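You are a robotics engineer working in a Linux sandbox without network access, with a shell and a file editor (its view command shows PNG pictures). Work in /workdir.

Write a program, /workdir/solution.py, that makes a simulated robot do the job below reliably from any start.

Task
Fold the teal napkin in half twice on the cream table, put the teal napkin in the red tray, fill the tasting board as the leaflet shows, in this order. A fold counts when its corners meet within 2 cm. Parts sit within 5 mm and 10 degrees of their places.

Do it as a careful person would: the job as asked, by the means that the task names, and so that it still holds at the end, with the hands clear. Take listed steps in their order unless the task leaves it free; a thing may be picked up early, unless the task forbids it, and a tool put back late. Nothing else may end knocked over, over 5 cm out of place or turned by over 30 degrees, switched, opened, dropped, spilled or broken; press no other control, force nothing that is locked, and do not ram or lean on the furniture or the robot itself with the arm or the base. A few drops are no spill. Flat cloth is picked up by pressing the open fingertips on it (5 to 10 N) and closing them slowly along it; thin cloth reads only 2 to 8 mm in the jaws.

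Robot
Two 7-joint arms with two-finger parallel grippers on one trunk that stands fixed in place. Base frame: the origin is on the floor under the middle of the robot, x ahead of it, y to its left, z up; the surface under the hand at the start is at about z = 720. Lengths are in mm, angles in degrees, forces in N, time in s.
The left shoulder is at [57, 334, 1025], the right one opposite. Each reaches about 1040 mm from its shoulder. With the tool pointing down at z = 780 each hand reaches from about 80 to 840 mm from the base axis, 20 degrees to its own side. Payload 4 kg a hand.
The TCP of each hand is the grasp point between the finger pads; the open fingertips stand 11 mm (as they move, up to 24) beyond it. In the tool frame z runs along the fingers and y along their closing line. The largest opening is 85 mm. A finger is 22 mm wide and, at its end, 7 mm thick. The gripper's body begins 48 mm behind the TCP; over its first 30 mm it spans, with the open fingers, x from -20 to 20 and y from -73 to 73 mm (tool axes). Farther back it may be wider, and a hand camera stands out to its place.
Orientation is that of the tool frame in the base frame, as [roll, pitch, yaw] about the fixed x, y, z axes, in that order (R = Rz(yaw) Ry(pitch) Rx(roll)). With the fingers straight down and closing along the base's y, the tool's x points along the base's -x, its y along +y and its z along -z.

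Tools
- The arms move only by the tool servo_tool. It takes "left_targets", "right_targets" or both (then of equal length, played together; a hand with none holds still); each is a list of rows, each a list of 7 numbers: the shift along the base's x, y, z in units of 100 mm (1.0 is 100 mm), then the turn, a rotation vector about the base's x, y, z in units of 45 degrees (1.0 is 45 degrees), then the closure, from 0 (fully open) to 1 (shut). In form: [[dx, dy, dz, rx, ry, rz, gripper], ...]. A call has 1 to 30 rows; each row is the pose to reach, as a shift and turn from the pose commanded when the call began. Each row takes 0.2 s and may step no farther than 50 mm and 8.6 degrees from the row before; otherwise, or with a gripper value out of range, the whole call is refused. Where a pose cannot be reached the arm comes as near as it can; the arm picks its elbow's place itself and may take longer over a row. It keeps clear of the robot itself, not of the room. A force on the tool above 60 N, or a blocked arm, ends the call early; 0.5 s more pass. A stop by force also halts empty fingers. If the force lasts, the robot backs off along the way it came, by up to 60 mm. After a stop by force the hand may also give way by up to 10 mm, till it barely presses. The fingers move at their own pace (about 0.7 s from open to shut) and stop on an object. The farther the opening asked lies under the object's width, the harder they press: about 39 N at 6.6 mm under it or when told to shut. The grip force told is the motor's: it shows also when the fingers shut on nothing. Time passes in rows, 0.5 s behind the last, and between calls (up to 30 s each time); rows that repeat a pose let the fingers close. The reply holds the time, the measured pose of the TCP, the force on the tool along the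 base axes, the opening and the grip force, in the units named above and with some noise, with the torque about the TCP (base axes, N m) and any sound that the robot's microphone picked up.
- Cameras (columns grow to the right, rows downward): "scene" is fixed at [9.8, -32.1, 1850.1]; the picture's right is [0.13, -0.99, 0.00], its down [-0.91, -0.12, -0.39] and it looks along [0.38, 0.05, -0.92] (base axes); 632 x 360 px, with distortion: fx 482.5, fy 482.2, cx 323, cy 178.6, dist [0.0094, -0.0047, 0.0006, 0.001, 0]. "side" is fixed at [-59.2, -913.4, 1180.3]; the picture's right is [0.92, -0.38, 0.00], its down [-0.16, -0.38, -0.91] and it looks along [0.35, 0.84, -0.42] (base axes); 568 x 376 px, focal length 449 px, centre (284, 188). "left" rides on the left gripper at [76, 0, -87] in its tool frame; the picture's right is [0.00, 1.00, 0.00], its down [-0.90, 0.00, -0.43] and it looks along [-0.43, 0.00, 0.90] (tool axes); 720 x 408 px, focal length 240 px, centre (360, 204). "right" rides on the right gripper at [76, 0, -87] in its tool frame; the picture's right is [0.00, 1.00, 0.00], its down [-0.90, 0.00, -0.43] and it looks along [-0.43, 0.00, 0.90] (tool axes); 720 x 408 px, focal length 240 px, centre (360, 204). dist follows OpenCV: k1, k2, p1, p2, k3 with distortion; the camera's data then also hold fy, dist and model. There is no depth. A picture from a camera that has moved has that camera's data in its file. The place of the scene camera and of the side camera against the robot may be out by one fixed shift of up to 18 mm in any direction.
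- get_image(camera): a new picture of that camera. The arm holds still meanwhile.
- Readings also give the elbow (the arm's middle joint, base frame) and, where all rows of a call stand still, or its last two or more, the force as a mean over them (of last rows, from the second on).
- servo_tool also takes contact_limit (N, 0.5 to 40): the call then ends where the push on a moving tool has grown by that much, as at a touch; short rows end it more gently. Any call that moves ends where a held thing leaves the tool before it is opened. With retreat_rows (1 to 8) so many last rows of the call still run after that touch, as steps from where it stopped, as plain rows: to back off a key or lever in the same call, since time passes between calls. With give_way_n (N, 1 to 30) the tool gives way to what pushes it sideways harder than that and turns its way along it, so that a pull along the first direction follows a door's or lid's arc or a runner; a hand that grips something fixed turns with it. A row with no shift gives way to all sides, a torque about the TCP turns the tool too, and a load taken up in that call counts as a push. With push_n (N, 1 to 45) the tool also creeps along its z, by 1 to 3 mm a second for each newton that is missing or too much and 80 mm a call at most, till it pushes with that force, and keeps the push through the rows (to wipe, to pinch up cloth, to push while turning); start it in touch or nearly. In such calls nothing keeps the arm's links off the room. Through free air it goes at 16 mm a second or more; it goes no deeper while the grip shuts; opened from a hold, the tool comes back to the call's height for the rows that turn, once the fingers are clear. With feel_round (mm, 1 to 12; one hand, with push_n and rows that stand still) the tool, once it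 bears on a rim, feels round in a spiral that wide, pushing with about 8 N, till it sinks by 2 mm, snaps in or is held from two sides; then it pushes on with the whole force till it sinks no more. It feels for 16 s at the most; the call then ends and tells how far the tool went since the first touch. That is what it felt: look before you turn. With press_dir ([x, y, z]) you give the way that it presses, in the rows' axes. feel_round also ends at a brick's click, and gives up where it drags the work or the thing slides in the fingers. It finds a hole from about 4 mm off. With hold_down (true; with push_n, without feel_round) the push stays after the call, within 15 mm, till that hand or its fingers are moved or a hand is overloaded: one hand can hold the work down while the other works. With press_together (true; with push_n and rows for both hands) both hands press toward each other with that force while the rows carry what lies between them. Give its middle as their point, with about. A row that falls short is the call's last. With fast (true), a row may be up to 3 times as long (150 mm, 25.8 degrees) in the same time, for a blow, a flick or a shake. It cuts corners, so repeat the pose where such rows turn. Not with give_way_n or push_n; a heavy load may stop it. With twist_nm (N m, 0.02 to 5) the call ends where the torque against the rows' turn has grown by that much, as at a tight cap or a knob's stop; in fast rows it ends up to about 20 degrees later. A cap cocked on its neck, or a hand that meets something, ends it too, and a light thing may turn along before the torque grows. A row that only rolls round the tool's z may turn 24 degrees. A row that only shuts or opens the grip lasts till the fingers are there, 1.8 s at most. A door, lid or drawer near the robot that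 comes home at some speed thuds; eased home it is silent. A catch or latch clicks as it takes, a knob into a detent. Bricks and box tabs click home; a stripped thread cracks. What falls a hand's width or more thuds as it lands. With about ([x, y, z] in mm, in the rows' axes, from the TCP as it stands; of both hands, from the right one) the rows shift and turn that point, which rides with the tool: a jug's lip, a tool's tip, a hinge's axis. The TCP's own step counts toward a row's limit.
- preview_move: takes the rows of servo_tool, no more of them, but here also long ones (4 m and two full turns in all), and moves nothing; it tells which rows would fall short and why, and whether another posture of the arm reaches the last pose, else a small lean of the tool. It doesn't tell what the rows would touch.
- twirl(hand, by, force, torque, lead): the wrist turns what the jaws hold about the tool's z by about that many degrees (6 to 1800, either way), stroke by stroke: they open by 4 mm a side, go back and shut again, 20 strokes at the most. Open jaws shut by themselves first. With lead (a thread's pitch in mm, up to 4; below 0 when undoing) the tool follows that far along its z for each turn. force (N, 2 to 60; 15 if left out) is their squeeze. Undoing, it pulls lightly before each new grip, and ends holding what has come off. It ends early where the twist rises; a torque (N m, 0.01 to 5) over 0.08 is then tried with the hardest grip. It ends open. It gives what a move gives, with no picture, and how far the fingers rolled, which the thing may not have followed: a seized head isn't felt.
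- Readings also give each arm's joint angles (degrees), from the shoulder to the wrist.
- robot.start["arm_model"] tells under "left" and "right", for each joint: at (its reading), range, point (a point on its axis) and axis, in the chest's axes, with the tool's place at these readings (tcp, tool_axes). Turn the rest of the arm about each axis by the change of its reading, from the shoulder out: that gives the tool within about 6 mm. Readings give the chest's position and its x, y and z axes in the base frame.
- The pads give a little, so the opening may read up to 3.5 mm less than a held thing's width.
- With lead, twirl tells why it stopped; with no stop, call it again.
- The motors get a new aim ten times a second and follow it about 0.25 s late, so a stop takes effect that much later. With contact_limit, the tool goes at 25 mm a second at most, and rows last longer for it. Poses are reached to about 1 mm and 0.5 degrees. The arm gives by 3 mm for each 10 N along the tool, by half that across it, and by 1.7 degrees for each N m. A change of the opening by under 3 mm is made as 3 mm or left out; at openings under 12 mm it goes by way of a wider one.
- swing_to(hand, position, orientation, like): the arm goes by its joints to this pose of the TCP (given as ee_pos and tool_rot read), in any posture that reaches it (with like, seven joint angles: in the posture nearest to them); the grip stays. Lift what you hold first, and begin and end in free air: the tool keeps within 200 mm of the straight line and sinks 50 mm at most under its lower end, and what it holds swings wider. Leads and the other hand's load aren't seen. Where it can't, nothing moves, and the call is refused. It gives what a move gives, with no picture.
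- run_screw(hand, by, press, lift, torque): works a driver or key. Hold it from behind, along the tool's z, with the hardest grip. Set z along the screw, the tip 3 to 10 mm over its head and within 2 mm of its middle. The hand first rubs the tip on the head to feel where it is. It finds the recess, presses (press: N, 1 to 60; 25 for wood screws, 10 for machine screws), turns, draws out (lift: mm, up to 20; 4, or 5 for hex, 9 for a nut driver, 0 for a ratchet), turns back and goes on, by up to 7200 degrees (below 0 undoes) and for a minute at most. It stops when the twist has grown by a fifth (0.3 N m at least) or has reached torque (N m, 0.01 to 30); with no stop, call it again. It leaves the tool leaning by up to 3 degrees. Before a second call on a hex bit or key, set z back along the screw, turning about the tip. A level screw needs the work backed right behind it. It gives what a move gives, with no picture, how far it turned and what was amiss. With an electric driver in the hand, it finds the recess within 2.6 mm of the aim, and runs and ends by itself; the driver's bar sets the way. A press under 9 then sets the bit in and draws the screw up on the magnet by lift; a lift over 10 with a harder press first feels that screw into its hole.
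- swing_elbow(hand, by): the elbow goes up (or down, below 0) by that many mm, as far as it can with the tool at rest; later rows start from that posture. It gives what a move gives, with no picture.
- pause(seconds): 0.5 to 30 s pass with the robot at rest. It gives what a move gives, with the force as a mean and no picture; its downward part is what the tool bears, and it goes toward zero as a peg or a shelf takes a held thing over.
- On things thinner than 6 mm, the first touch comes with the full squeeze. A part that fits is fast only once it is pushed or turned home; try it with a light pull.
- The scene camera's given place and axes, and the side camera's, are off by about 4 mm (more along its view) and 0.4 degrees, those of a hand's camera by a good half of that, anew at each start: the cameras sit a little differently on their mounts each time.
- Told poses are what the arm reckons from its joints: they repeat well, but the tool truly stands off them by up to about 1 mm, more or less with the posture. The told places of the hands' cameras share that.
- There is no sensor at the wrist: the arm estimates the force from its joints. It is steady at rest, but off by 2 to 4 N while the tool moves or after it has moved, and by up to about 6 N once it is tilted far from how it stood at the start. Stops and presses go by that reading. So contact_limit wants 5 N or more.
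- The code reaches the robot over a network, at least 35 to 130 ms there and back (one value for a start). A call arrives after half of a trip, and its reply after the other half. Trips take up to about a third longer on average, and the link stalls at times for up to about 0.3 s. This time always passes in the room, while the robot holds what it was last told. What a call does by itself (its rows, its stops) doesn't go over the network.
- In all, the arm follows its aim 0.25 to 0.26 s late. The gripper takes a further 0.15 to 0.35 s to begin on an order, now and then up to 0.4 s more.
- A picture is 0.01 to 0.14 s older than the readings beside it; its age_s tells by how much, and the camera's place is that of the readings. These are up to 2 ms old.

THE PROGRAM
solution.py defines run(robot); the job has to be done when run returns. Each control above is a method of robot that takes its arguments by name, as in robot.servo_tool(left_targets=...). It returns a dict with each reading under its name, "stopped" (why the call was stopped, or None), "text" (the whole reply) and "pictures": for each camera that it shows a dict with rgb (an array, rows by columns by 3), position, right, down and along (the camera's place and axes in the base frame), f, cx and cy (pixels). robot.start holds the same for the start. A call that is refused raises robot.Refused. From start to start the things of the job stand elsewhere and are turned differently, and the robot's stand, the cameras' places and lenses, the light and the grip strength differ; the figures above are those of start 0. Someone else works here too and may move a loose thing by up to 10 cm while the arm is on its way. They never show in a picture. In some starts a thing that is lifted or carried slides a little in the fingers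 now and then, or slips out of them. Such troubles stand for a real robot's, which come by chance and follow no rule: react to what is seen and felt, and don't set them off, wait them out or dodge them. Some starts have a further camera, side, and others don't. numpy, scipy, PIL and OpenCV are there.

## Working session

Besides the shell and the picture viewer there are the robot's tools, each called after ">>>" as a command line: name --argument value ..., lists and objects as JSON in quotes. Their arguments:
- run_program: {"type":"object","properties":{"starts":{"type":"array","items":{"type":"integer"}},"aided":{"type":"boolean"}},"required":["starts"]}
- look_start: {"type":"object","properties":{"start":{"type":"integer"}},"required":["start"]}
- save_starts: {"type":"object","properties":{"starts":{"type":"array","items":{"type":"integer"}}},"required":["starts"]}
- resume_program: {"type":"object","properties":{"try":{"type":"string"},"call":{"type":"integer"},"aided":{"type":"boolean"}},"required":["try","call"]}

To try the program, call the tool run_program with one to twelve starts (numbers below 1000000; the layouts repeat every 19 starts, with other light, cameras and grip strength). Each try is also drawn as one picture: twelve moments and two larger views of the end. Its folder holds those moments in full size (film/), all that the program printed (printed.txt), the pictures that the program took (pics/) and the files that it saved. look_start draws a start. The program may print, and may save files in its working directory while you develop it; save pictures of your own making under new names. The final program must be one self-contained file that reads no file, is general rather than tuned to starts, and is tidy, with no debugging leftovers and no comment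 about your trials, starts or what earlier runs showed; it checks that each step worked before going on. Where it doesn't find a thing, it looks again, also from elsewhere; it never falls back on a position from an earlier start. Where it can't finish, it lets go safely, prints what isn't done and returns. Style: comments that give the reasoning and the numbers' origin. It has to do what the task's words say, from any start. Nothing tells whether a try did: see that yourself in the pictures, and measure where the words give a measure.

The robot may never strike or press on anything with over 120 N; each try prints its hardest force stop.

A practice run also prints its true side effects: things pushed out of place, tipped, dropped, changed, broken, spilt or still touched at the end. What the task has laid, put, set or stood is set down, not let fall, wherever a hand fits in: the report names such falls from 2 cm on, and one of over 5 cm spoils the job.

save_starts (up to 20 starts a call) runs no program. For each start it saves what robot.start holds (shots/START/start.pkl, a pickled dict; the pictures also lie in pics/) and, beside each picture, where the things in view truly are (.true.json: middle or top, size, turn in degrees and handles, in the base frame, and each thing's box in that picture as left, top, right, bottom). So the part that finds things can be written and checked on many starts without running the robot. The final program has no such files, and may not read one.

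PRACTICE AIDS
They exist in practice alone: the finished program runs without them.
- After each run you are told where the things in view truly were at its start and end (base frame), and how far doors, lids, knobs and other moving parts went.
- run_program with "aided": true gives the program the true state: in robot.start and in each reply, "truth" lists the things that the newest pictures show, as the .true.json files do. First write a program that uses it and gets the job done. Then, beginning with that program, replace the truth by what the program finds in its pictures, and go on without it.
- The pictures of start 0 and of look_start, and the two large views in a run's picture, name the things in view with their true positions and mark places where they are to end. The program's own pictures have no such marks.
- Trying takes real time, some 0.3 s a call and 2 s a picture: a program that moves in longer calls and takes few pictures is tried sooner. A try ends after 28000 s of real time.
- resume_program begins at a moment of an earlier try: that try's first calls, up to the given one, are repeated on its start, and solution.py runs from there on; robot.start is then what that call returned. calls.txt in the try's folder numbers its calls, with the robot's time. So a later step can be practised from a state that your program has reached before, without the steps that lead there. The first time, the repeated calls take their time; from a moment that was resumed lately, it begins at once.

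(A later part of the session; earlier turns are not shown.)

```bash
cd /workdir && cat src/a_motion.py
```

```text
from collections import namedtuple
from functools import cached_property, partial

import cv2
import numpy as np
from scipy import ndimage, optimize
from scipy.spatial.transform import Rotation

HANDS = ("left", "right")
OTHER = {"left": "right", "right": "left"}
UP = np.array([0.0, 0.0, 1.0])
FULL_OPEN = 85.0
HAND_CAMERA = np.array([76.0, 0.0, -87.0])   # in the tool's axes


class GiveUp(Exception):
    """A step that cannot be finished; the message says why."""


class Setback(GiveUp):
    """A step that went wrong, but may work when it is tried afresh."""


# ---------------------------------------------------------------- geometry

def unit(v):
    v = np.asarray(v, float)
    return v / max(np.linalg.norm(v), 1e-9)


def norm(v):
    return float(np.linalg.norm(v))


def heading(degrees):
    return np.array([np.cos(np.radians(degrees)), np.sin(np.radians(degrees))])


def bearing(v):
    return float(np.degrees(np.arctan2(v[1], v[0])))


def perp(v):
    return np.array([-v[1], v[0]])


def wrap(angle, period=360.0):
    return (angle + period / 2) % period - period / 2


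def at(xy, z):
    return np.array([xy[0], xy[1], z], float)


def tip_reach(opening):
    """How far the fingertips stand beyond the TCP: 11 mm open, 24 mm shut, on the arc of a 57 mm link."""
    return np.sqrt(57.15 ** 2 - (opening / 2 - 5.5) ** 2) - 32.55


def rotation(source, target):
    """The matrix of the shortest turn that takes one direction to another."""
    axis = np.cross(source, target)
    return Rotation.from_rotvec(unit(axis) * np.arctan2(norm(axis), np.dot(source, target))).as_matrix()


# ------------------------------------------------------------------ motion

class Pose:
    """A hand's aim: TCP, yaw about the vertical, lean and jaw opening.

    At yaw 0 the fingers point down and close along y, and the hand camera looks along +x. The yaw is not wrapped,
    since the last joint is not endless. `lean` is the level direction in which the fingers point, times the
    degrees by which they do so.
    """

    def __init__(self, p, yaw, lean=(0.0, 0.0), opening=FULL_OPEN):
        self.p, self.yaw, self.opening = np.array(p, float), float(yaw), float(opening)
        self.lean = np.array(lean, float)

    @classmethod
    def of(cls, p, axes, near_yaw, opening):
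        """The pose with those tool axes, its yaw within half a turn of `near_yaw`."""
        lean = unit(axes[:2, 2]) * np.degrees(np.arccos(np.clip(-axes[2, 2], -1, 1)))
        turn = cls(p, 0.0, lean).axes.T @ axes
        return cls(p, near_yaw + wrap(-bearing(turn[:2, 0]) - near_yaw), lean, opening)

    def but(self, **changes):
        return Pose(**{**vars(self), **changes})

    def shifted(self, by):
        return self.but(p=self.p + by)

    def turned(self, by):
        """Turned about the vertical, so that what the hand holds upright stays so."""
        return self.but(yaw=self.yaw + by, lean=norm(self.lean) * heading(bearing(self.lean) + by))

    def towards(self, other, t):
        return Pose(**{k: v + t * (getattr(other, k) - v) for k, v in vars(self).items()})

    @property
    def axes(self):
        tilt = Rotation.from_rotvec([self.lean[1], -self.lean[0], 0.0], degrees=True)
        return (tilt * Rotation.from_euler("z", self.yaw, degrees=True)).as_matrix() @ np.diag([-1.0, 1.0, -1.0])


class Arms:
    """The robot's tools in terms of absolute poses."""

    SHOULDER = {"left": np.array([57.0, 334.0, 1025.0]), "right": np.array([57.0, -334.0, 1025.0])}
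    UPPER_ARM, FOREARM, WRIST_BACK = 421.0, 314.0, 310.0   # from the arm model; the last runs from the wrist joint to the TCP
    WRIST_RANGE = (280.0, 715.0)   # shoulder to wrist joint: 260 mm folded up and 734 mm stretched, less margins

    def __init__(self, robot):
        self.robot, self.reply = robot, robot.start
        self.yaw, self.opening = {}, {}
        self.lens = {hand: np.zeros(3) for hand in HANDS}   # how far each camera sits off its told place, in its axes
        for hand in HANDS:
            self.unwrap_yaw(hand)
            self.opening[hand] = min(self.width(hand), FULL_OPEN) if self.squeeze(hand) < 10 else 0.0

    def width(self, hand):
        return self.reply[hand + "_grip_width"]

    def squeeze(self, hand):
        return self.reply[hand + "_finger_force"]

    def force(self, hand):
        return np.array(self.reply.get(hand + "_mean force", self.reply[hand + "_wrist_force"]), float)

    def pose(self, hand):
        """The measured pose, with the opening that was last asked for."""
        axes = Rotation.from_euler("xyz", self.reply[hand + "_tool_rot"], degrees=True).as_matrix()
        return Pose.of(self.reply[hand + "_ee_pos"], axes, self.yaw[hand], self.opening[hand])

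    def extension(self, hand, pose):
        """The vector from the shoulder to the wrist joint."""
        return pose.p - self.WRIST_BACK * pose.axes[:, 2] - self.SHOULDER[hand]

    def overreach(self, hand, pose):
        """The vector by which the wrist would have to lie beyond its range."""
        arm = self.extension(hand, pose)
        return unit(arm) * (norm(arm) - np.clip(norm(arm), *self.WRIST_RANGE))

    def wrist_bend(self, hand, pose):
        """The angle between the forearm and the tool when the elbow is up."""
        arm = self.extension(hand, pose)
        way, length = unit(arm), np.clip(norm(arm), *self.WRIST_RANGE)
        along = (length ** 2 + self.FOREARM ** 2 - self.UPPER_ARM ** 2) / (2 * length * self.FOREARM)
        forearm = along * way + np.sqrt(1 - along ** 2) * unit(way * way[2] - UP)
        return float(np.degrees(np.arccos(forearm @ pose.axes[:, 2])))

    def reaches(self, hand, pose):
        return not self.overreach(hand, pose).any() and self.wrist_bend(hand, pose) < 110   # that joint ends at 117

    def middle_yaw(self, hand, place):
        """The yaw at which the last joint is in the middle of its range: the camera then faces the shoulder."""
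        return bearing(place[:2] - self.SHOULDER[hand][:2]) + (180.0 if hand == "left" else -180.0)

    def unwrap_yaw(self, hand):
        joint = self.reply[hand + "_joint angles"][6]
        middle = self.middle_yaw(hand, np.array(self.reply[hand + "_ee_pos"]))
        self.yaw[hand] = middle - joint if hand == "left" else middle + joint

    def allowed_yaw(self, hand, place, yaw, period=360.0, near=None):
        """Of the yaws that equal `yaw` up to `period`, the one nearest to `near` that the last joint has room for."""
        middle = self.middle_yaw(hand, place)
        near = self.yaw[hand] if near is None else near
        options = middle + wrap(yaw - middle, period) + period * np.arange(-180 // period - 1, 180 // period + 2)
        return float(min(options, key=lambda y: abs(y - near) + 100 * max(abs(y - middle) - 160, 0)))

    def call(self, tool, **arguments):
        try:
            self.reply = getattr(self.robot, tool)(**arguments)
        except self.robot.Refused as why:
            raise Setback(f"the robot refused a move: {why}") from None
        return self.reply

    def picture(self, hand):
        return View(self.robot.get_image(camera=hand)["pictures"][hand], self.width(hand), self.lens[hand])

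    def play(self, rows, **options):
        """Plays one pose per row for each hand in `rows`; returns why it was stopped, or None."""
        base = {hand: self.pose(hand) for hand in rows}
        count = len(next(iter(rows.values())))
        first = 0
        while first < count:
            # A call takes 30 rows, and its turns must stay under half a revolution to be unambiguous.
            last = first + 1
            while last < min(first + 30, count) and all(abs(rows[h][last].yaw - base[h].yaw) < 150 for h in rows):
                last += 1
            targets = {}
            for hand, poses in rows.items():
                targets[hand + "_targets"] = [self._row(base[hand], pose) for pose in poses[first:last]]
                base[hand] = poses[last - 1]
                self.yaw[hand], self.opening[hand] = base[hand].yaw, base[hand].opening
            stopped = self.call("servo_tool", **targets, **options)["stopped"]
            if stopped:
                return stopped
            if not options and any(norm(self.pose(hand).p - base[hand].p) > 12 for hand in rows):
                return "the arm fell short of its aim"
            first = last
        return None

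    @staticmethod
    def _row(base, pose):
        turn = Rotation.from_matrix(pose.axes @ base.axes.T).as_rotvec(degrees=True)
        closure = np.clip(1 - pose.opening / FULL_OPEN, 0, 1)
        return [float(v) for v in (*(pose.p - base.p) / 100, *turn / 45, closure)]

    def move(self, ways, step=40.0, rest=0, again=True, **options):
        """Moves each hand in `ways` through its poses in straight lines, `step` mm a row, then rests some rows."""
        ways = {hand: way if isinstance(way, list) else [way] for hand, way in ways.items()}
        now = {hand: self.pose(hand) for hand in ways}
        rows = {hand: [] for hand in ways}
        for goals in zip(*ways.values()):
            goals = dict(zip(ways, goals))
            count = 1
            for hand, goal in goals.items():
                turn = np.hypot(goal.yaw - now[hand].yaw, norm(goal.lean - now[hand].lean))
                count = max(count, int(np.ceil(norm(goal.p - now[hand].p) / step)), int(np.ceil(turn / 7.5)))
            for hand, goal in goals.items():
                rows[hand] += [now[hand].towards(goal, (i + 1) / count) for i in range(count)]
            now = goals
        stopped = self.play({hand: poses + poses[-1:] * rest for hand, poses in rows.items()}, **options)
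        if stopped and again and any(words in self.reply["text"] for words in ("would meet", "at its end")):
            # The elbows drift as the hands turn. At their highest, each is on its own side and the wrists are least bent.
            for hand in HANDS:
                self.call("swing_elbow", hand=hand, by=300)
            now = {hand: self.pose(hand) for hand in rows}
            reached = np.argmin(np.sum([[norm(pose.p - now[hand].p) + abs(pose.yaw - now[hand].yaw) for pose in rows[hand]]
                                        for hand in rows], axis=0))
            return self.move({hand: poses[reached:] for hand, poses in rows.items()}, step, rest, False, **options)
        return stopped


# ------------------------------------------------------------------ vision

# Each colour's middle and spread in `tint`, as red less green, blue less green, and green.
COLOURS = {
    "table": ((0.0, -0.02, -0.1), (0.05, 0.07, 0.6)),
    "white": ((-0.04, 0.17, -0.1), (0.06, 0.1, 0.5)),
    "wood": ((0.26, -0.24, -0.6), (0.14, 0.15, 0.9)),
    "red": ((0.9, 0.07, -1.1), (0.42, 0.25, 1.4)),
    "vanilla": ((0.0, -0.06, 0.0), (0.05, 0.09, 0.4)),
    "strawberry": ((0.3, 0.19, -0.25), (0.17, 0.1, 0.5)),
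    "chocolate": ((0.24, -0.03, -1.05), (0.15, 0.1, 0.5)),
    "number": ((0.45, -0.65, -0.4), (0.22, 0.35, 0.6)),
    "wafer": ((0.2, -0.4, -0.5), (0.15, 0.22, 1.0)),
    "spoon": ((-0.8, 0.12, -0.3), (0.45, 0.3, 0.9)),
}


class View:
    """A picture with its camera: goes between pixels and places in the base frame."""

    def __init__(self, picture, opening=None, shift=(0.0, 0.0, 0.0)):
        self.rgb, self.opening, self.shades = np.asarray(picture["rgb"], np.uint8), opening, {}
        self.axes = np.array([picture["right"], picture["down"], picture["along"]], float)
        self.position = np.array(picture["position"], float) + shift @ self.axes
        self.matrix = np.array([[picture["f"], 0, picture["cx"]],
                                [0, picture.get("fy", picture["f"]), picture["cy"]], [0, 0, 1]], float)
        # cx and cy count from the picture's corner, array indices from the middle of the first pixel.
        self.matrix[:2, 2] -= 0.5
        self.dist = np.array(picture.get("dist", np.zeros(5)), float)

    def pixels(self, points):
        local = (np.asarray(points, float) - self.position) @ self.axes.T
        depth = np.maximum(local[..., 2], 1e-3)
        x, y = np.clip(local[..., 0] / depth, -3, 3), np.clip(local[..., 1] / depth, -3, 3)
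        k1, k2, p1, p2, k3 = self.dist
        r2 = x * x + y * y
        radial = 1 + r2 * (k1 + r2 * (k2 + r2 * k3))
        x, y = x * radial + 2 * p1 * x * y + p2 * (r2 + 2 * x * x), y * radial + p1 * (r2 + 2 * y * y) + 2 * p2 * x * y
        return np.stack([self.matrix[0, 2] + self.matrix[0, 0] * x, self.matrix[1, 2] + self.matrix[1, 1] * y], -1)

    def pixel_size(self, points):
        """The millimetres that a pixel spans at each of the points."""
        return (points - self.position) @ self.axes[2] / self.matrix[0, 0]

    def rays(self, pixels):
        pixels = np.asarray(pixels, float)
        flat = cv2.undistortPoints(pixels.reshape(-1, 1, 2), self.matrix, self.dist).reshape(pixels.shape)
        return np.concatenate([flat, np.ones_like(flat[..., :1])], -1) @ self.axes

    def on_plane(self, pixels, z):
        """The x and y at which the pixels' rays meet the level plane at height z."""
        rays = self.rays(pixels)
        return self.position[:2] + rays[..., :2] * ((z - self.position[2]) / np.minimum(rays[..., 2:], -1e-3))

    def sample(self, points, image=None):
        """The picture (or an image of its size) at an array of places; 0 outside it."""
        where = self.pixels(points).astype(np.float32)
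        return cv2.remap(self.rgb if image is None else image, where[..., 0], where[..., 1], cv2.INTER_LINEAR)

    @cached_property
    def clear(self):
        """1 where the picture shows the room, 0 where a hand camera sees its own fingers."""
        rows, columns = np.indices(self.rgb.shape[:2])
        if self.opening is None:
            return np.ones(rows.shape, np.float32)
        # The fingertips are 120 mm from the lens, so 2 px to the mm; their links slope away down the picture.
        aside = np.abs(columns - self.matrix[0, 2]) - self.opening
        tips = 222 + 15 * (self.opening / FULL_OPEN) ** 3
        fingers = (aside > -10) & (rows > tips + 0.5 * np.maximum(aside - 45, 0))
        return (~fingers & (rows < 365)).astype(np.float32)

    @cached_property
    def logs(self):
        """Log of red, green and blue: differences of these do not change with the brightness."""
        return np.log(cv2.GaussianBlur(self.rgb.astype(np.float32), (0, 0), 0.7) + 8)

    @cached_property
    def tint(self):
        """`logs` less those of the table, which takes out the light's and the camera's colour cast."""
        logs = self.logs[::6, ::6]
        places = self.on_plane(6.0 * np.moveaxis(np.indices(logs.shape[:2])[::-1], 0, -1), TABLE)
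        red, blue = logs[..., 0] - logs[..., 1], logs[..., 2] - logs[..., 1]
        cream = (self.clear[::6, ::6] > 0) & (logs[..., 1] > np.log(70)) & (np.abs(red - 0.08) < 0.2) & (blue > -0.55)
        cream &= (np.abs(places[..., 0] - 540) < 270) & (np.abs(places[..., 1]) < 550)
        return self.logs - (np.median(logs[cream], axis=0) if cream.sum() > 30 else np.float32([5.25, 5.2, 5.0]))

    @cached_property
    def teal(self):
        """About 0.85 on teal things and 0.25 in their sheen; 0.1 on grey ones, 0 on the table."""
        return self.tint @ np.array([-1, 0.5, 0.5], np.float32)

    @cached_property
    def yellow(self):
        """0.35 on a wafer and more on the number; at most 0.18 on the board's wood, 0 on the table."""
        return (self.tint @ np.array([-0.5, 1.5, -1], np.float32)) * (self.teal < 0.1)

    def shade(self, name):
        """How well, from 0 to 1, each pixel fits a colour, an "edge" or a small "dark" spot, or does "not"."""
        if name not in self.shades:
            green = self.tint[..., 1]
            if name.startswith("not "):
                fit = 1 - self.shade(name[4:])
            elif name == "dark":
                disc = cv2.getStructuringElement(cv2.MORPH_ELLIPSE, (25, 25))
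                fit = cv2.morphologyEx(green, cv2.MORPH_BLACKHAT, disc) / 0.5 - 0.2
            elif name == "edge":
                smooth = cv2.GaussianBlur(self.tint, (0, 0), 1.0)
                fit = cv2.morphologyEx(smooth, cv2.MORPH_GRADIENT, np.ones((3, 3))).max(-1) / 0.09 - 0.35
            else:
                middle, spread = np.float32(COLOURS[name])
                colour = np.stack([self.tint[..., 0] - green, self.tint[..., 2] - green, green], -1)
                fit = 2 - np.sum(((colour - middle) / spread) ** 2, axis=-1)
            self.shades[name] = np.clip(fit, 0, 1) * self.shows(name)
        return self.shades[name]

    def shows(self, name):
        """1 where a shade can be judged; the napkin may hide the red of the tray."""
        return self.clear * (self.teal < 0.2) if name.endswith("red") else self.clear

    def hole(self, mouth, radius, within=6.0):
        """Where the dark hole lies that is expected at the place `mouth`; None if there is none."""
        steps = np.arange(-within - radius - 3, within + radius + 3.1, 0.2)
        patch = mouth + np.stack(np.meshgrid(steps, steps, [0.0], indexing="ij"), -1)[:, :, 0]
        light, clear = self.sample(patch, self.logs[..., 0]), self.sample(patch, self.clear)
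        reach = round((radius + 2.5) / 0.2)
        distance = 0.2 * np.hypot(*np.mgrid[-reach:reach + 1, -reach:reach + 1])
        inside, around = distance < radius, (distance >= radius) & (distance < radius + 2.5)
        # One side of a hole's wall is lit. Cutting off the deepest black keeps the other side from pulling the fit over.
        light = np.maximum(light, np.percentile(light, 60) - 0.6)
        contrast = cv2.matchTemplate(light, np.float32(around / around.sum() - inside / inside.sum()), cv2.TM_CCORR)
        contrast[cv2.matchTemplate(clear, np.float32(inside / inside.sum()), cv2.TM_CCORR) < 0.99] = 0
        best = np.unravel_index(np.argmax(contrast), contrast.shape)
        found = patch[best[0] + reach, best[1] + reach]
        dbg.contrast = contrast.max()  #D
        return found if contrast.max() > 0.15 and norm(found - mouth) < within else None

    def peg_end(self, foot, radius):
        """Where a held peg ends that is expected to end at the place `foot`, before bare table; None if nowhere."""
        # Cast on the level of its end, the peg is a band that runs away from the camera.
        towards, steps = unit((self.position - foot)[:2]), np.arange(-18, 18, 0.2)
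        patch = foot[:2] + steps[:, None, None] * towards + steps[None, :, None] * perp(towards)
        tint = self.sample(np.dstack([patch, np.full(patch.shape[:2], foot[2])]), self.tint)
        hue = tint[..., ::2] - tint[..., 1:2]
        band = (np.linalg.norm(hue - np.median(hue, axis=(0, 1)), axis=-1) > 0.15) & (np.abs(steps) < 9)
        last = np.argmax(0.2 * band.sum(1) < 2.6)
        if last < 10:
            return None
        end = band[max(last - 35, 0):last].sum(0)
        dbg.band = 0.2 * end.sum() / 35  #D
        return at(foot[:2] + (steps[last] - radius) * towards + (end @ steps) / end.sum() * perp(towards), foot[2])

    def covered_by(self, box, slanted=False):
        """The pixels that a box takes up; a slanted one is a wedge that rises along its first axis."""
        foot = box.corners()
        points = [at(p, TABLE) for p in foot] + [at(p, TABLE + box.height) for p in (foot[1:3] if slanted else foot)]
        points = np.array([a + t * (b - a) for a in points for b in points for t in np.linspace(0, 0.5, 6)])
        points = points[(points - self.position) @ self.axes[2] > 20]
        mask = np.zeros(self.rgb.shape[:2], np.uint8)
        if len(points) > 2:
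            cv2.fillConvexPoly(mask, cv2.convexHull(self.pixels(points).astype(np.int32)), 1)
        return mask > 0
```

```bash
cd /workdir && cat src/b_room.py src/h_run.py src/f_tray.py; cat exp/e14.py exp/e13.py
```

```text
# -------------------------------------------------------------------- room

TABLE = 720.0        # height of the table top
TIP = 24.0           # fingertips beyond the TCP at openings under 40 mm
FLAVOURS = ("vanilla", "strawberry", "chocolate")   # the leaflet's order, from left to right


class Box:
    """An upright prism on the table: a turned rectangle, its outline grown by `radius`, `height` mm tall."""

    def __init__(self, centre, yaw, size, height, radius=0.0):
        self.centre, self.yaw, self.size = np.array(centre[:2], float), float(yaw), np.array(size, float)
        self.height, self.radius = height, radius

    @property
    def axes(self):
        return np.array([heading(self.yaw), heading(self.yaw + 90)])

    def place(self, local):
        return self.centre + np.asarray(local, float) @ self.axes

    def local(self, xy):
        return (np.asarray(xy, float)[..., :2] - self.centre) @ self.axes.T

    def corners(self):
        return self.place(np.array([[-1, -1], [1, -1], [1, 1], [-1, 1]]) * self.size / 2)

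    def distance(self, points):
        """From places (x, y) to the footprint, below 0 inside it; from places (x, y, z) to the solid."""
        points = np.asarray(points, float)
        over = np.abs(self.local(points)) - self.size / 2
        flat = np.linalg.norm(np.maximum(over, 0), axis=-1) + np.minimum(over.max(-1), 0) - self.radius
        if points.shape[-1] == 2:
            return flat
        above = points[..., 2] - TABLE - self.height
        return np.where(above > 0, np.hypot(np.maximum(flat, 0), above), np.maximum(flat, above))


def hand_balls(pose):
    """Balls (centres, radii) that enclose a hand, with its camera and wrist."""
    half, reach = pose.opening / 2, tip_reach(pose.opening)
    balls = [(0, 0, z, 48) for z in (-100, -150, -200, -250, -310)]
    balls += [(76, 0, -87, 27), (55, 25, -195, 36), (55, -25, -195, 36), (-55, 0, -140, 25)]
    for side in (1, -1):
        balls += [(x, side * (half + 3.5), reach - z, 5) for x in (-6, 6) for z in (5, 15, 25)]
        balls += [(0, side * (half + 12), reach - 45, 15), (0, side * (0.5 * half + 33), reach - 65, 17),
                  (0, side * (0.2 * half + 46), -68, 20)]
    balls = np.array(balls, float)
    return pose.p + balls[:, :3] @ pose.axes.T, balls[:, 3]


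def hands_gap(one, other):
    (p, r), (q, s) = hand_balls(one), hand_balls(other)
    return float(np.min(np.linalg.norm(p[:, None] - q, axis=2) - r[:, None] - s))


class Room:
    """What is known to stand on the table."""

    def __init__(self):
        self.table = None
        self.things = {}            # name: Box
        self.slots = dict(SLOTS)    # the pegs that are still in the rack

    @property
    def near_edge(self):
        """The x of the table's edge on the robot's side."""
        return self.table.corners()[0, 0]

    def rack_pegs(self):
        rack = self.things["rack"]
        return [(kind, peg_box(kind, rack.place((0, y)), rack.yaw, RACK_FLOOR)) for y, kind in self.slots.items()]

    def leaflet_steps(self):
        """The leaflet leans back, so it is taken as a flight of steps."""
        box = self.things["leaflet"]
        return [Box(box.place([box.size[0] * i / 16, 0]), box.yaw, box.size * [1 - i / 8, 1], box.height * (i + 1) / 8) for i in range(8)]

    def solids(self, without=()):
        """The things as boxes. A hand that works at the rack leaves its box out, and gets its block and pegs instead."""
        solids = []
        for name, box in self.things.items():
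            if name == "leaflet":
                solids += self.leaflet_steps()
            elif name == "tray" and name not in without:
                solids += [Box(box.place(112 * heading(90 * k)), box.yaw + 90 * k, (6, 226), box.height) for k in range(4)]
            elif name not in without:
                solids.append(box)
            elif name == "rack":
                solids += [Box(box.centre, box.yaw, box.size, RACK_TOP)] + [peg for _, peg in self.rack_pegs()]
        return solids

    def floor(self, places):
        """How high above the table a taster would stand at each place: on the board, or in one of its wells."""
        board = self.things["board"]
        well = np.min([np.linalg.norm(board.local(places) - local, axis=-1) for local in WELLS.values()], axis=0)
        return BOARD_TOP * (board.distance(places) < 0) - WELL_DEPTH * (well < 10)

    def gap(self, points, without=()):
        return np.min([np.full(np.shape(points)[:-1], 999.0)] + [box.distance(points) for box in self.solids(without)], axis=0)

    def hand_gap(self, pose, without=()):
        centres, radii = hand_balls(pose)
        wall = self.table.corners()[1, 0] - centres[:, 0]
        return float(np.min(np.minimum(self.gap(centres, without), wall) - radii))


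class Job:
    """The arms, the room, and the moves that need both."""

    def __init__(self, arms, room):
        self.arms, self.room = arms, room
        self.loads = {}   # for a hand that carries a part: how far that hangs below the TCP, and its radius

    def leaning(self, hand, point, beyond, yaw, opening, level=False):
        """The pose that has `point` on its axis, `beyond` mm past the TCP, and leans only as far as reach needs.

        With `level` it leans about the closing line alone, so that both fingertips stay equally high.
        """
        way = unit(self.arms.overreach(hand, Pose(point + beyond * UP, yaw))[:2])
        if level:
            way = heading(yaw) * np.sign(heading(yaw) @ way)
        for degrees in range(0, 46, 3):
            pose = Pose(point, yaw, way * degrees, opening)
            pose.p = point - beyond * pose.axes[:, 2]
            if self.arms.reaches(hand, pose):
                break
        return pose

    def fingertips_at(self, hand, point, yaw, opening, level=False):
        return self.leaning(hand, point, TIP, yaw, opening, level)

    def in_reach(self, hand, pose):
        """The pose, leaning about its fingertips if the arm could not reach it otherwise."""
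        if self.arms.reaches(hand, pose):
            return pose
        return self.fingertips_at(hand, pose.p + TIP * pose.axes[:, 2], pose.yaw, pose.opening)

    def camera_over(self, hand, xy, height, yaw):
        """A pose whose camera is `height` above the table and has xy in the middle of what the fingers leave free."""
        # The camera is 76 mm to the side of the TCP and 87 mm above it; that middle is 9 degrees off the tool's axis.
        return self.leaning(hand, at(xy + (76 - 0.15 * height) * heading(yaw), TABLE), height - 87, yaw, FULL_OPEN)

    def gap(self, hand, pose, without=()):
        """A pose's clearance from the room and, less a margin, from the other hand."""
        return min(self.room.hand_gap(pose, without), hands_gap(pose, self.arms.pose(OTHER[hand])) - 20)

    def route(self, hand, goal, without=()):
        """The way up, across and down to `goal`, high enough for the hand and for its load."""
        now, (below, load_radius) = self.arms.pose(hand), self.loads.get(hand, (0.0, 0.0))
        if hand in self.loads:
            goal = goal.but(opening=now.opening)
        start, end = now.but(p=at(now.p, 0), opening=goal.opening), goal.but(p=at(goal.p, 0))
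        way = [start.towards(end, t) for t in np.linspace(0, 1, 25)]
        centres, radii = map(np.concatenate, zip(*map(hand_balls, way)))
        centres = np.concatenate([centres, [pose.p - below * UP for pose in way]])
        radii = np.concatenate([radii, np.full(len(way), load_radius)])
        height = max(now.p[2], goal.p[2])
        while height < 1080 and np.min(self.room.gap(centres + height * UP, without) - radii) < 15:
            height += 10
        start, end = (pose.shifted(height * UP) for pose in (start, end))
        if hand not in self.loads:
            start, end = (pose if self.arms.wrist_bend(hand, pose) < 105 else pose.but(lean=(0, 0)) for pose in (start, end))
        return [pose.shifted(-self.arms.overreach(hand, pose)) for pose in (start, end)] + [goal]

    def travel(self, hand, goal, without=()):
        """Goes to `goal`; if the other hand is idle and near the way, that one is parked first."""
        start, end, goal = self.route(hand, goal, without)
        other = self.arms.pose(OTHER[hand])
        if OTHER[hand] not in self.loads and other.opening > 30 and other.p[2] > TABLE + 120:
            if min(hands_gap(pose, other) for pose in (start.towards(end, 0.5), end, goal)) < 70:
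                self.park(OTHER[hand])
        self.go({hand: [start, end, goal]}, step=32 if hand in self.loads else 45)

    def go(self, ways, **options):
        stopped = self.arms.move(ways, **options)
        if stopped:
            raise Setback(stopped)

    @staticmethod
    def retry(action, recover, times=3):
        for attempt in range(times):
            try:
                if attempt:
                    recover()
                return action()
            except Setback as why:
                dbg.log('SETBACK', why)  #D
                reason = str(why)
        raise GiveUp(reason)

    def lift(self, hand):
        """Takes a hand straight up, out of whatever it was at; unless it has a load, it opens a little first."""
        now = self.arms.pose(hand)
        if hand not in self.loads:
            now.opening = min(max(self.arms.width(hand) + 15, now.opening), FULL_OPEN)
            self.arms.move({hand: now}, rest=2)
        if now.p[2] < TABLE + 180:
            self.arms.move({hand: now.shifted(70 * UP)}, step=20)

    def straighten(self, hand):
        """Brings an arm that is in free air to its usual posture, with the elbow up."""
        side = 1 if hand == "left" else -1
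        self.arms.call("swing_to", hand=hand, position=[340, side * 400 - 70, 1050], orientation=[180, 0, -90 * side],
                       like=[0, 20, -10, 90, 5, 70, 80])
        self.arms.unwrap_yaw(hand)

    def view(self, hand, xy, height, yaw):
        """A picture of a place from above; since it tells where it was taken, the arm need not get all the way."""
        # The first and third joints creep round against each other as the hand goes to and fro.
        if hand not in self.loads and abs(self.arms.reply[hand + "_joint angles"][0]) > 85:
            dbg.log('UNWIND', hand, self.arms.reply[hand + "_joint angles"])  #D
            self.park(hand)
            self.straighten(hand)
        try:
            self.travel(hand, self.camera_over(hand, xy, height, yaw))
        except Setback:
            if self.arms.pose(hand).p[2] < TABLE + 150:
                raise
        return self.arms.picture(hand)

    def park(self, hand):
        """Takes a hand up and to its own side, out of the other arm's way and of its camera's view."""
        side = 1 if hand == "left" else -1
        goal = Pose([340, side * 400 - 70, 1050], side * 90)
        if norm(self.arms.pose(hand).p - goal.p) > 20 and self.arms.move({hand: self.route(hand, goal)}, step=45):
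            self.lift(hand)
            self.straighten(hand)


# --------------------------------------------------------------------- job

def run(robot):
    job = Job(Arms(robot), Room())
    scout = Scout(job)
    tray, parts, undone = Tray(job, scout), Parts(job, scout), []

    def attempt(what, action):
        try:
            action()
            dbg.log('DONE', what, job.arms.reply['clock'], dbg.now())  #D
            return True
        except GiveUp as why:
            undone.append(f"{what}: {why}")
            dbg.log('GIVEUP', undone[-1])  #D
            return False

    def make_room():
        napkin.centre = scout.survey().centre
        napkin.choose_spot()
        tray.clear_away(napkin.work_area(), napkin.centre)

    def set_tasters_aside():
        try:
            parts.clear_away(napkin.spot)
        finally:
            parts.put_back()

    napkin = Napkin(job, tray, None)
    if attempt("the whole job", make_room):
        if dbg.var('napkin', 1):  #D
         attempt("clearing the table", set_tasters_aside)
         if attempt("folding the napkin", napkin.fold_twice):
            attempt("putting the napkin in the tray", lambda: job.retry(napkin.into_tray, lambda: job.lift("right")))
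        attempt("putting the tray back", lambda: tray.put_back(napkin.centre))
        if dbg.var('board', 1):  #D
         attempt("filling the board", lambda: undone.extend(parts.fill()))
        for hand in HANDS:
            attempt(f"clearing the {hand} hand", lambda: job.park(hand))
    dbg.truth('END', 'scene')  #D
    print("Not done: " + "; ".join(undone) if undone else "The job is done.")


class Tray:
    """Slides the tray out of the napkin's way and back again, with the right hand."""

    def __init__(self, job, scout):
        self.job, self.arms, self.room, self.scout = job, job.arms, job.room, scout
        self.moved, self.turned = np.zeros(2), 0.0   # by the robot; what someone else does to it is not undone
        self.touched = False   # whether a hand or the napkin may have moved it since it was last seen

    def look(self):
        self.job.park("left")
        old = self.room.things["tray"]
        if not self.scout.spot("tray", [self.job.view("right", old.centre, 370, -90)], old.centre, 25, 8):
            self.scout.search("tray")
        new = self.room.things["tray"]
        if self.touched:
            self.moved, self.turned = self.moved + new.centre - old.centre, self.turned + new.yaw - old.yaw
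        self.touched = False
        return new

    def slide(self, by, turn, napkin):
        """Shuts the fingers on the middle of a wall that is handy and far from the napkin, and draws the tray along."""
        tray, options = self.room.things["tray"], []
        for k in range(4):
            out = heading(tray.yaw + 90 * k)
            place = tray.centre + 112 * out
            yaw = self.arms.allowed_yaw("right", place, bearing(out) + 90, 180, self.arms.middle_yaw("right", place) + 40)
            pose = self.job.fingertips_at("right", at(place, TABLE + 8), yaw, 30.0)
            end = pose.turned(turn).shifted(at(by + 112 * (heading(bearing(out) + turn) - out), 0))
            cost = 3 * norm(pose.lean) + max(190 - norm(place - napkin), 0) + 0.05 * norm(place - self.arms.SHOULDER["right"][:2])
            options.append((cost + 100 * (not self.arms.reaches("right", end)), pose, end))
        pose, end = min(options, key=lambda option: option[0])[1:]
        self.job.travel("right", pose.shifted(30 * UP))
        self.touched = True
        self.job.go({"right": pose}, step=6, contact_limit=10)
        self.job.go({"right": pose.but(opening=0.0)}, rest=3)
        self.arms.move({"right": end.but(opening=0.0)}, step=25)
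        now = self.arms.pose("right").but(opening=30.0)
        self.arms.move({"right": now}, rest=2)
        tray.centre, tray.yaw, self.moved, self.turned = tray.centre + by, tray.yaw + turn, self.moved + by, self.turned + turn
        self.job.go({"right": now.shifted(70 * UP)})

    def bring(self, need, napkin):
        """Slides the tray until the shift and the turn that `need` gives are small; tells whether it had to."""
        for attempt in range(4):
            self.look()
            by, turn = need()
            if norm(by) < 20 + 5 * attempt and abs(turn) < 12:
                return attempt > 0
            try:
                self.slide(by, turn, napkin)
            except Setback as why:
                dbg.log('SETBACK', why)  #D
                self.job.lift("right")
        raise GiveUp("the tray would not slide to its place")

    def put_back(self, napkin):
        self.bring(lambda: (-self.moved, -self.turned), napkin)

    def clear_away(self, area, napkin):
        """Takes a short shift that keeps the tray on the table, in easy reach, and 110 mm or at least 45 mm from an area."""
        def need():
            tray, shifts = self.room.things["tray"], lattice(np.arange(-250, 151, 10), np.arange(-450, 1, 10), [0])[:, :2]
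            rim = tray.place(frames((230, 230), [0], 0, 9)[:, :2] * 1.02)
            rims, far = rim + shifts[:, None], np.maximum(tray.centre[0] + shifts[:, 0] - 570, 0)
            overhang = np.maximum(self.room.table.distance(rims).max(1) - max(self.room.table.distance(rim).max(), -20), 0)
            gap = area.distance(rims).min(1)
            near = 4 * np.maximum(45 - gap, 0) + np.maximum(110 - gap, 0)
            return shifts[np.argmin(np.linalg.norm(shifts, axis=1) + 2 * (near + far) + 30 * overhang)], 0.0

        return self.bring(need, napkin)

    def keep_clear(self, area, outline):
        """Clears the tray away again if the picture of the napkin shows red in the area; tells whether it did."""
        places = area.place(lattice(*(np.arange(-half - 25, half + 26, 10) for half in area.size / 2), [0])[:, :2])
        red = outline.view.sample(np.column_stack([places, np.full(len(places), TABLE + 12)])[None], outline.view.shade("red"))
        slid = red.sum() > 8 and self.clear_away(area, outline.centre)
        self.touched |= self.room.things["tray"].distance(outline.points).min() < 0
        return slid
run0=run; Arms=X
Dbg.now=lambda s:time.strftime("%M:%S")
def run(robot):
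    k=start_no(); dbg.cap2=1100; dbg.V=dict(napkin=False,board=True); rng=np.random.default_rng(k)
    todo={'number in hole 1','wafer in '+FLAVOURS[k%3],'spoon in hole %d'%(2+k//3%3)}
    ins,ff,sv=Parts.insert,Parts.find_foot,Scout.survey
    def survey(s):
        o=sv(s); s.room.things['napkin']=Box(o.centre,0,(0,0),50,120); return o
    def insert(s,kind,name,*a): s.name=name; return ins(s,kind,name,*a)
    def find_foot(s,kind,mouth,turn):
        ff(s,kind,mouth,turn)
        if s.name in todo:
            todo.remove(s.name); now=s.arms.pose('left'); goal=s.with_foot_at(mouth+35*UP,turn); t=rng.uniform(0.2,0.92)
            a,b,_=s.job.route('left',goal); p=a.towards(b,t); s.arms.move({'left':[a,a.towards(b,t/2),p.but(opening=30.)]},step=20,rest=3)
            log('DROP',kind,round(t,2),s.foot_place().round()); raise Setback('drop')
    Parts.insert,Parts.find_foot,Scout.survey=insert,find_foot,survey
    Tray.clear_away=lambda *a:None
    try: run0(robot)
    except Limit: log('LIMIT')
run0=run; Arms=X
Dbg.now=lambda s:time.strftime('%M:%S')
def run(robot):
    k=start_no(); dbg.cap=400; dbg.cap2=900; dbg.V=dict(napkin=not 1900<=k<3800,board=k>=1900,op=(50.,64.)[k%2]); log('V',dbg.V)
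    try: run0(robot)
    except Limit: log('LIMIT')
```

```bash
cd /workdir && cat st3.py; cat m2.py; cat exp/common.py
```

```text
from st2 import *
import time,multiprocessing as mp
def others(c):
    L=open(f"runs/071_start{c['s']}/log.txt").read(); L=L[:re.search(r'\n%.1f #\d+ STRAY'%c['t'],L).start()]
    room=Room(); f=lambda n:[float(x) for x in re.findall(r'found %s \S+ \[ *(-?\d+)\. +(-?\d+)'%n,L)[-1]]
    rk=f('rack'); out=[Box(rk,0,(50,290),100)]; room.things['leaflet']=Box(f('leaflet'),0,(193,420),265); out+=room.leaflet_steps()
    for step in L.split('STEP ')[1:-1]:
        m=re.findall(r'released true \[ *(\d+) +(\d+) +(\d+)\] tilt (\d+)',step)
        if not m or 'GIVEUP' in step: continue
        p=np.array(m[-1][:2],float); k=step.split()[0]
        if k in PEGS and (k=='spoon')==(c['kind']=='spoon'): out.append(Box(p,0,(22,34),100+15*(k=='wafer')))
        if k=='vanilla' and c['kind']!='spoon': out.append(Box(p,0,(46,46),50))
    if c['kind']=='number': out.append(Box(f('vanilla'),0,(46,46),45))
    if c['kind']=='wafer':
        m=re.findall(r'STRAY number .*? \[(.*?)\].*err \[(.*?)\]',L)
        v=lambda t:np.array(t.split(),float); out.append(Box(v(m[-1][0])-v(m[-1][1]),0,(90,90),12))
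    warm=[Box(f('board'),0,(108,255),22)]+[Box(f(n),0,(0,0),60,30) for n in FLAVOURS]+[Box(np.array(f('board'))+w,0,(56,56),66) for w in WELLS.values() if c['kind']=='wafer']
    for b in warm: b.size=np.maximum(b.size,56)
    return out,warm
def one(c):
    vs=[load(f,85) for f in c['files']]; t0=time.time()
    st=Stray(vs,c['kind'],*others(c),c['true'][:2]+20,0.55*c['h'])
    s=f"{c['s']} {c['t']} {c['kind']} {c['h']} true tilt {c['tilt']} yaw {c['yaw']} z {c['true'][2]:.0f}: "
    if hasattr(st,'middle'): s+=f"fit {st.misfit:.2f} err {(st.middle-c['true']).round(1)} tilt {np.degrees(np.arccos(st.axis[2])):.0f} head {bearing(st.axis):.0f} across {bearing(st.across):.0f} {time.time()-t0:.1f}s"
    return s,draw(st)
if __name__=='__main__':
    np.set_printoptions(suppress=True); seen=set(); cs=[]
    for c in cases('071'):
        k=(c['s'],c['kind'],c['h'])
        if k in seen or c['h']>440 or c['true'][2]>790 or (c['kind']=='spoon' and c['s']%3): continue
        seen.add(k); cs.append(c)
    with mp.Pool(2) as p: R=p.map(one,cs)
    for i,(s,im) in enumerate(R): print(i,s); cv2.imwrite(f'view/s{i}.png',im)
# mock of the stray recovery
src=open('/workdir/m1.py').read()
src=src.replace("    S.run(m)\n","""    rng=np.random.default_rng(K); lay={}
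    def stray(s,kind,place,placed):
        o=S.Stray.__new__(S.Stray); o.kind=kind; o.misfit=0
        pa=[f for f in __import__('inspect').stack() if f.function=='retrieve'][0].frame.f_locals
        if pa['_']==0:
            a=rng.uniform(0,360); tilt=rng.choice([90,90,90,75,20]); o.axis=S.at(S.heading(a)*np.sin(np.radians(tilt)),np.cos(np.radians(tilt))); o.middle=S.at(place,724+44*o.axis[2])
        else:
            a=getattr(S.dbg,'ang',0); o.axis=S.at(S.heading(a),0) if s.room.things['rack'].distance(place)>0 else S.UP; o.middle=S.at(place,724+47*o.axis[2])
        o.across=S.at(S.heading(a+90),0); S.log('STRAY',kind,o.middle.round(),o.axis.round(2)); return o
    S.Scout.stray=stray
    S.run(m)
""").replace("('spot','SETB','GIVE')","('SETB','GIVE','STRAY','  lay_out')")
exec(src)

import time,os,glob
class Limit(Exception): pass
class Dbg:
    a=None; cap=1e9
    def log(s,*a):
        with open('log.txt','a') as f: print(*a,file=f)
    V={}
    def var(s,k,d): return s.V.get(k,d)
    cap2=1e9
    def limit(s,cap=None):
        if s.a.reply['clock']>(cap or s.cap): raise Limit()
    def ws(s): return ' '.join(f"{h[0]} {s.a.width(h)}/{s.a.squeeze(h):.0f}" for h in HANDS)
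    def own(s):
        n=s.a.truth.get('teal napkin'); return n and np.array(n['own_corners'])
    def truth(s,tag,cam=None):
        if not s.a.aided: 
            s.log(s.a.reply['clock'],tag); return
        if cam: s.a.picture(cam)
        o=s.own(); d=lambda i,j:round(norm(o[i]-o[j])); n=s.a.truth['teal napkin']
        s.log(s.a.reply['clock'],'#%d'%s.a.n,tag,o.astype(int).tolist(),'d',d(0,1),d(1,2),d(2,3),d(3,0),'x',d(0,2),d(1,3),'top',n['top_z'],'open',n['lies_open'])
    def cloth(s,tag,o,held=None):
        s.truth(tag)
        if o.area: s.log('    area %.2f'%(o.area/SIDE**2),o.whole,o.rectangle().size.round(1),[(c.p.round().tolist(),round(c.angle),np.round(c.lengths).tolist(),round(c.blunt))+(() if held is None else (round(norm(at(c.p,TABLE)-held)),)) for c in o.corners if c.angle<125])
    NAMES={'table':'cream table','board':'tasting board','rack':'garnish rack','leaflet':'tasting leaflet','tray':'red tray','number':'table number','spoon':'gelato spoon','wafer':'wafer roll'}
    def near(s,name,xy):
        name=s.NAMES.get(name,name if 'taster' in name else name+' taster')
        c=[t for t in getattr(s.a,'all',[]) if t['name']==name]
        return min(c,key=lambda t:norm(np.array(t.get('centre',t.get('top'))[:2])-xy[:2]),default=None)
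    def found(s,name,box,rating):
        t=s.near(name,box.centre)
        s.log('  found',name,'%.2f'%rating,box.centre.round(),*(('err',(box.centre-t.get('centre',t.get('top'))[:2]).round(1),'' if name in FLAVOURS else round(wrap(box.yaw-t['yaw'],90),1)) if t else ()))
    def aim(s,name,xy):
        s.cur=name; t=s.near(name,xy); s.log(s.a.reply['clock'],'#%d'%s.a.n,'AIM',name,(xy[:2]-t['centre'][:2]).round(1) if t else '')
    def part(s,tag,parts=None,mouth=None):
        a=s.a; out=[]; r=a.reply; snd=[l for l in r['text'].split('\n') if 'click' in l or 'thud' in l]
        if a.aided and tag in('LOST',): a.picture('scene')
        if parts: s.foot=parts.foot_place(); out=['foot',s.foot.round(1)]+(['to mouth',(s.foot-mouth).round(1)] if mouth is not None else [])
        t=s.near(s.cur,s.foot) if hasattr(s,'foot') else None
        if t: out+=['true',np.array(t['centre'][:2]+t['foot_top_z'][:1]).astype(int),'tilt',t['tilt'],'yaw',t['yaw']]
        s.log('  ',r['clock'],tag,*out,'w',a.width('left'),a.squeeze('left'),'F',a.force('left').round(),*snd)
dbg=Dbg(); log=dbg.log; np.set_printoptions(suppress=True)
class X(Arms):
    def __init__(s,robot):
        super().__init__(robot); s.truth={}; s.keep(robot.start); s.aided=bool(s.truth); dbg.a=s; s.n=0
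    def keep(s,r):
        if r.get('truth'):
            s.all=r['truth']
            for t in r['truth']: s.truth[t['name']]=t
    def call(s,tool,**k):
        r=super().call(tool,**k); s.keep(r); s.n+=1
        if r['stopped'] and 'contact_limit' not in k: log('STOP',tool,r['stopped'])
        odd=[l[:170]+str([np.round(r[h+'_elbow']).tolist() for h in HANDS]) for l in r['text'].split('\n') if 'short' in l or 'sound' in l or 'heard' in l]
        if odd: log('TEXT',r['clock'],odd)
        return r
    def picture(s,c):
        r=s.robot.get_image(camera=c); s.keep(r); s.n+=1
        return View(r['pictures'][c], s.width(c), s.lens[c]) if c in HANDS else None
    def thing(s,name): return s.truth.get(name)
    def st(s,h,tag=''):
        p=s.pose(h); log(f"{tag} t={s.reply['clock']} {h} p={p.p} yaw={p.yaw:.1f} lean={p.lean.round(1)} F={s.force(h)} w={s.width(h)} q={np.round(s.reply[h+'_joint angles']).tolist()}")
def home(a):
    r=a.call('swing_to',hand='left',position=[340,330,1050],orientation=[180,0,-90],like=[0,20,-10,90,5,70,80]); a.unwrap_yaw('left')
def start_no(): return int(os.getcwd().split('start')[-1])
def _stray(s,st,h):
    if not hasattr(st,'middle'): s.log(s.a.reply['clock'],'STRAY none',h); return
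    out=[]
    t=s.near(st.kind,st.middle) if s.a.aided else None
    if t: out=['err',(st.middle-t['centre']).round(1),'true tilt',t['tilt'],'yaw',t['yaw']]
    s.log(s.a.reply['clock'],'#%d'%s.a.n,'STRAY',st.kind,h,'fit %.2f'%st.misfit,st.middle.round(),'tilt',round(np.degrees(np.arccos(st.axis[2]))),'head',round(bearing(st.axis)),'across',round(bearing(st.across)),*out)
Dbg.stray=_stray
```

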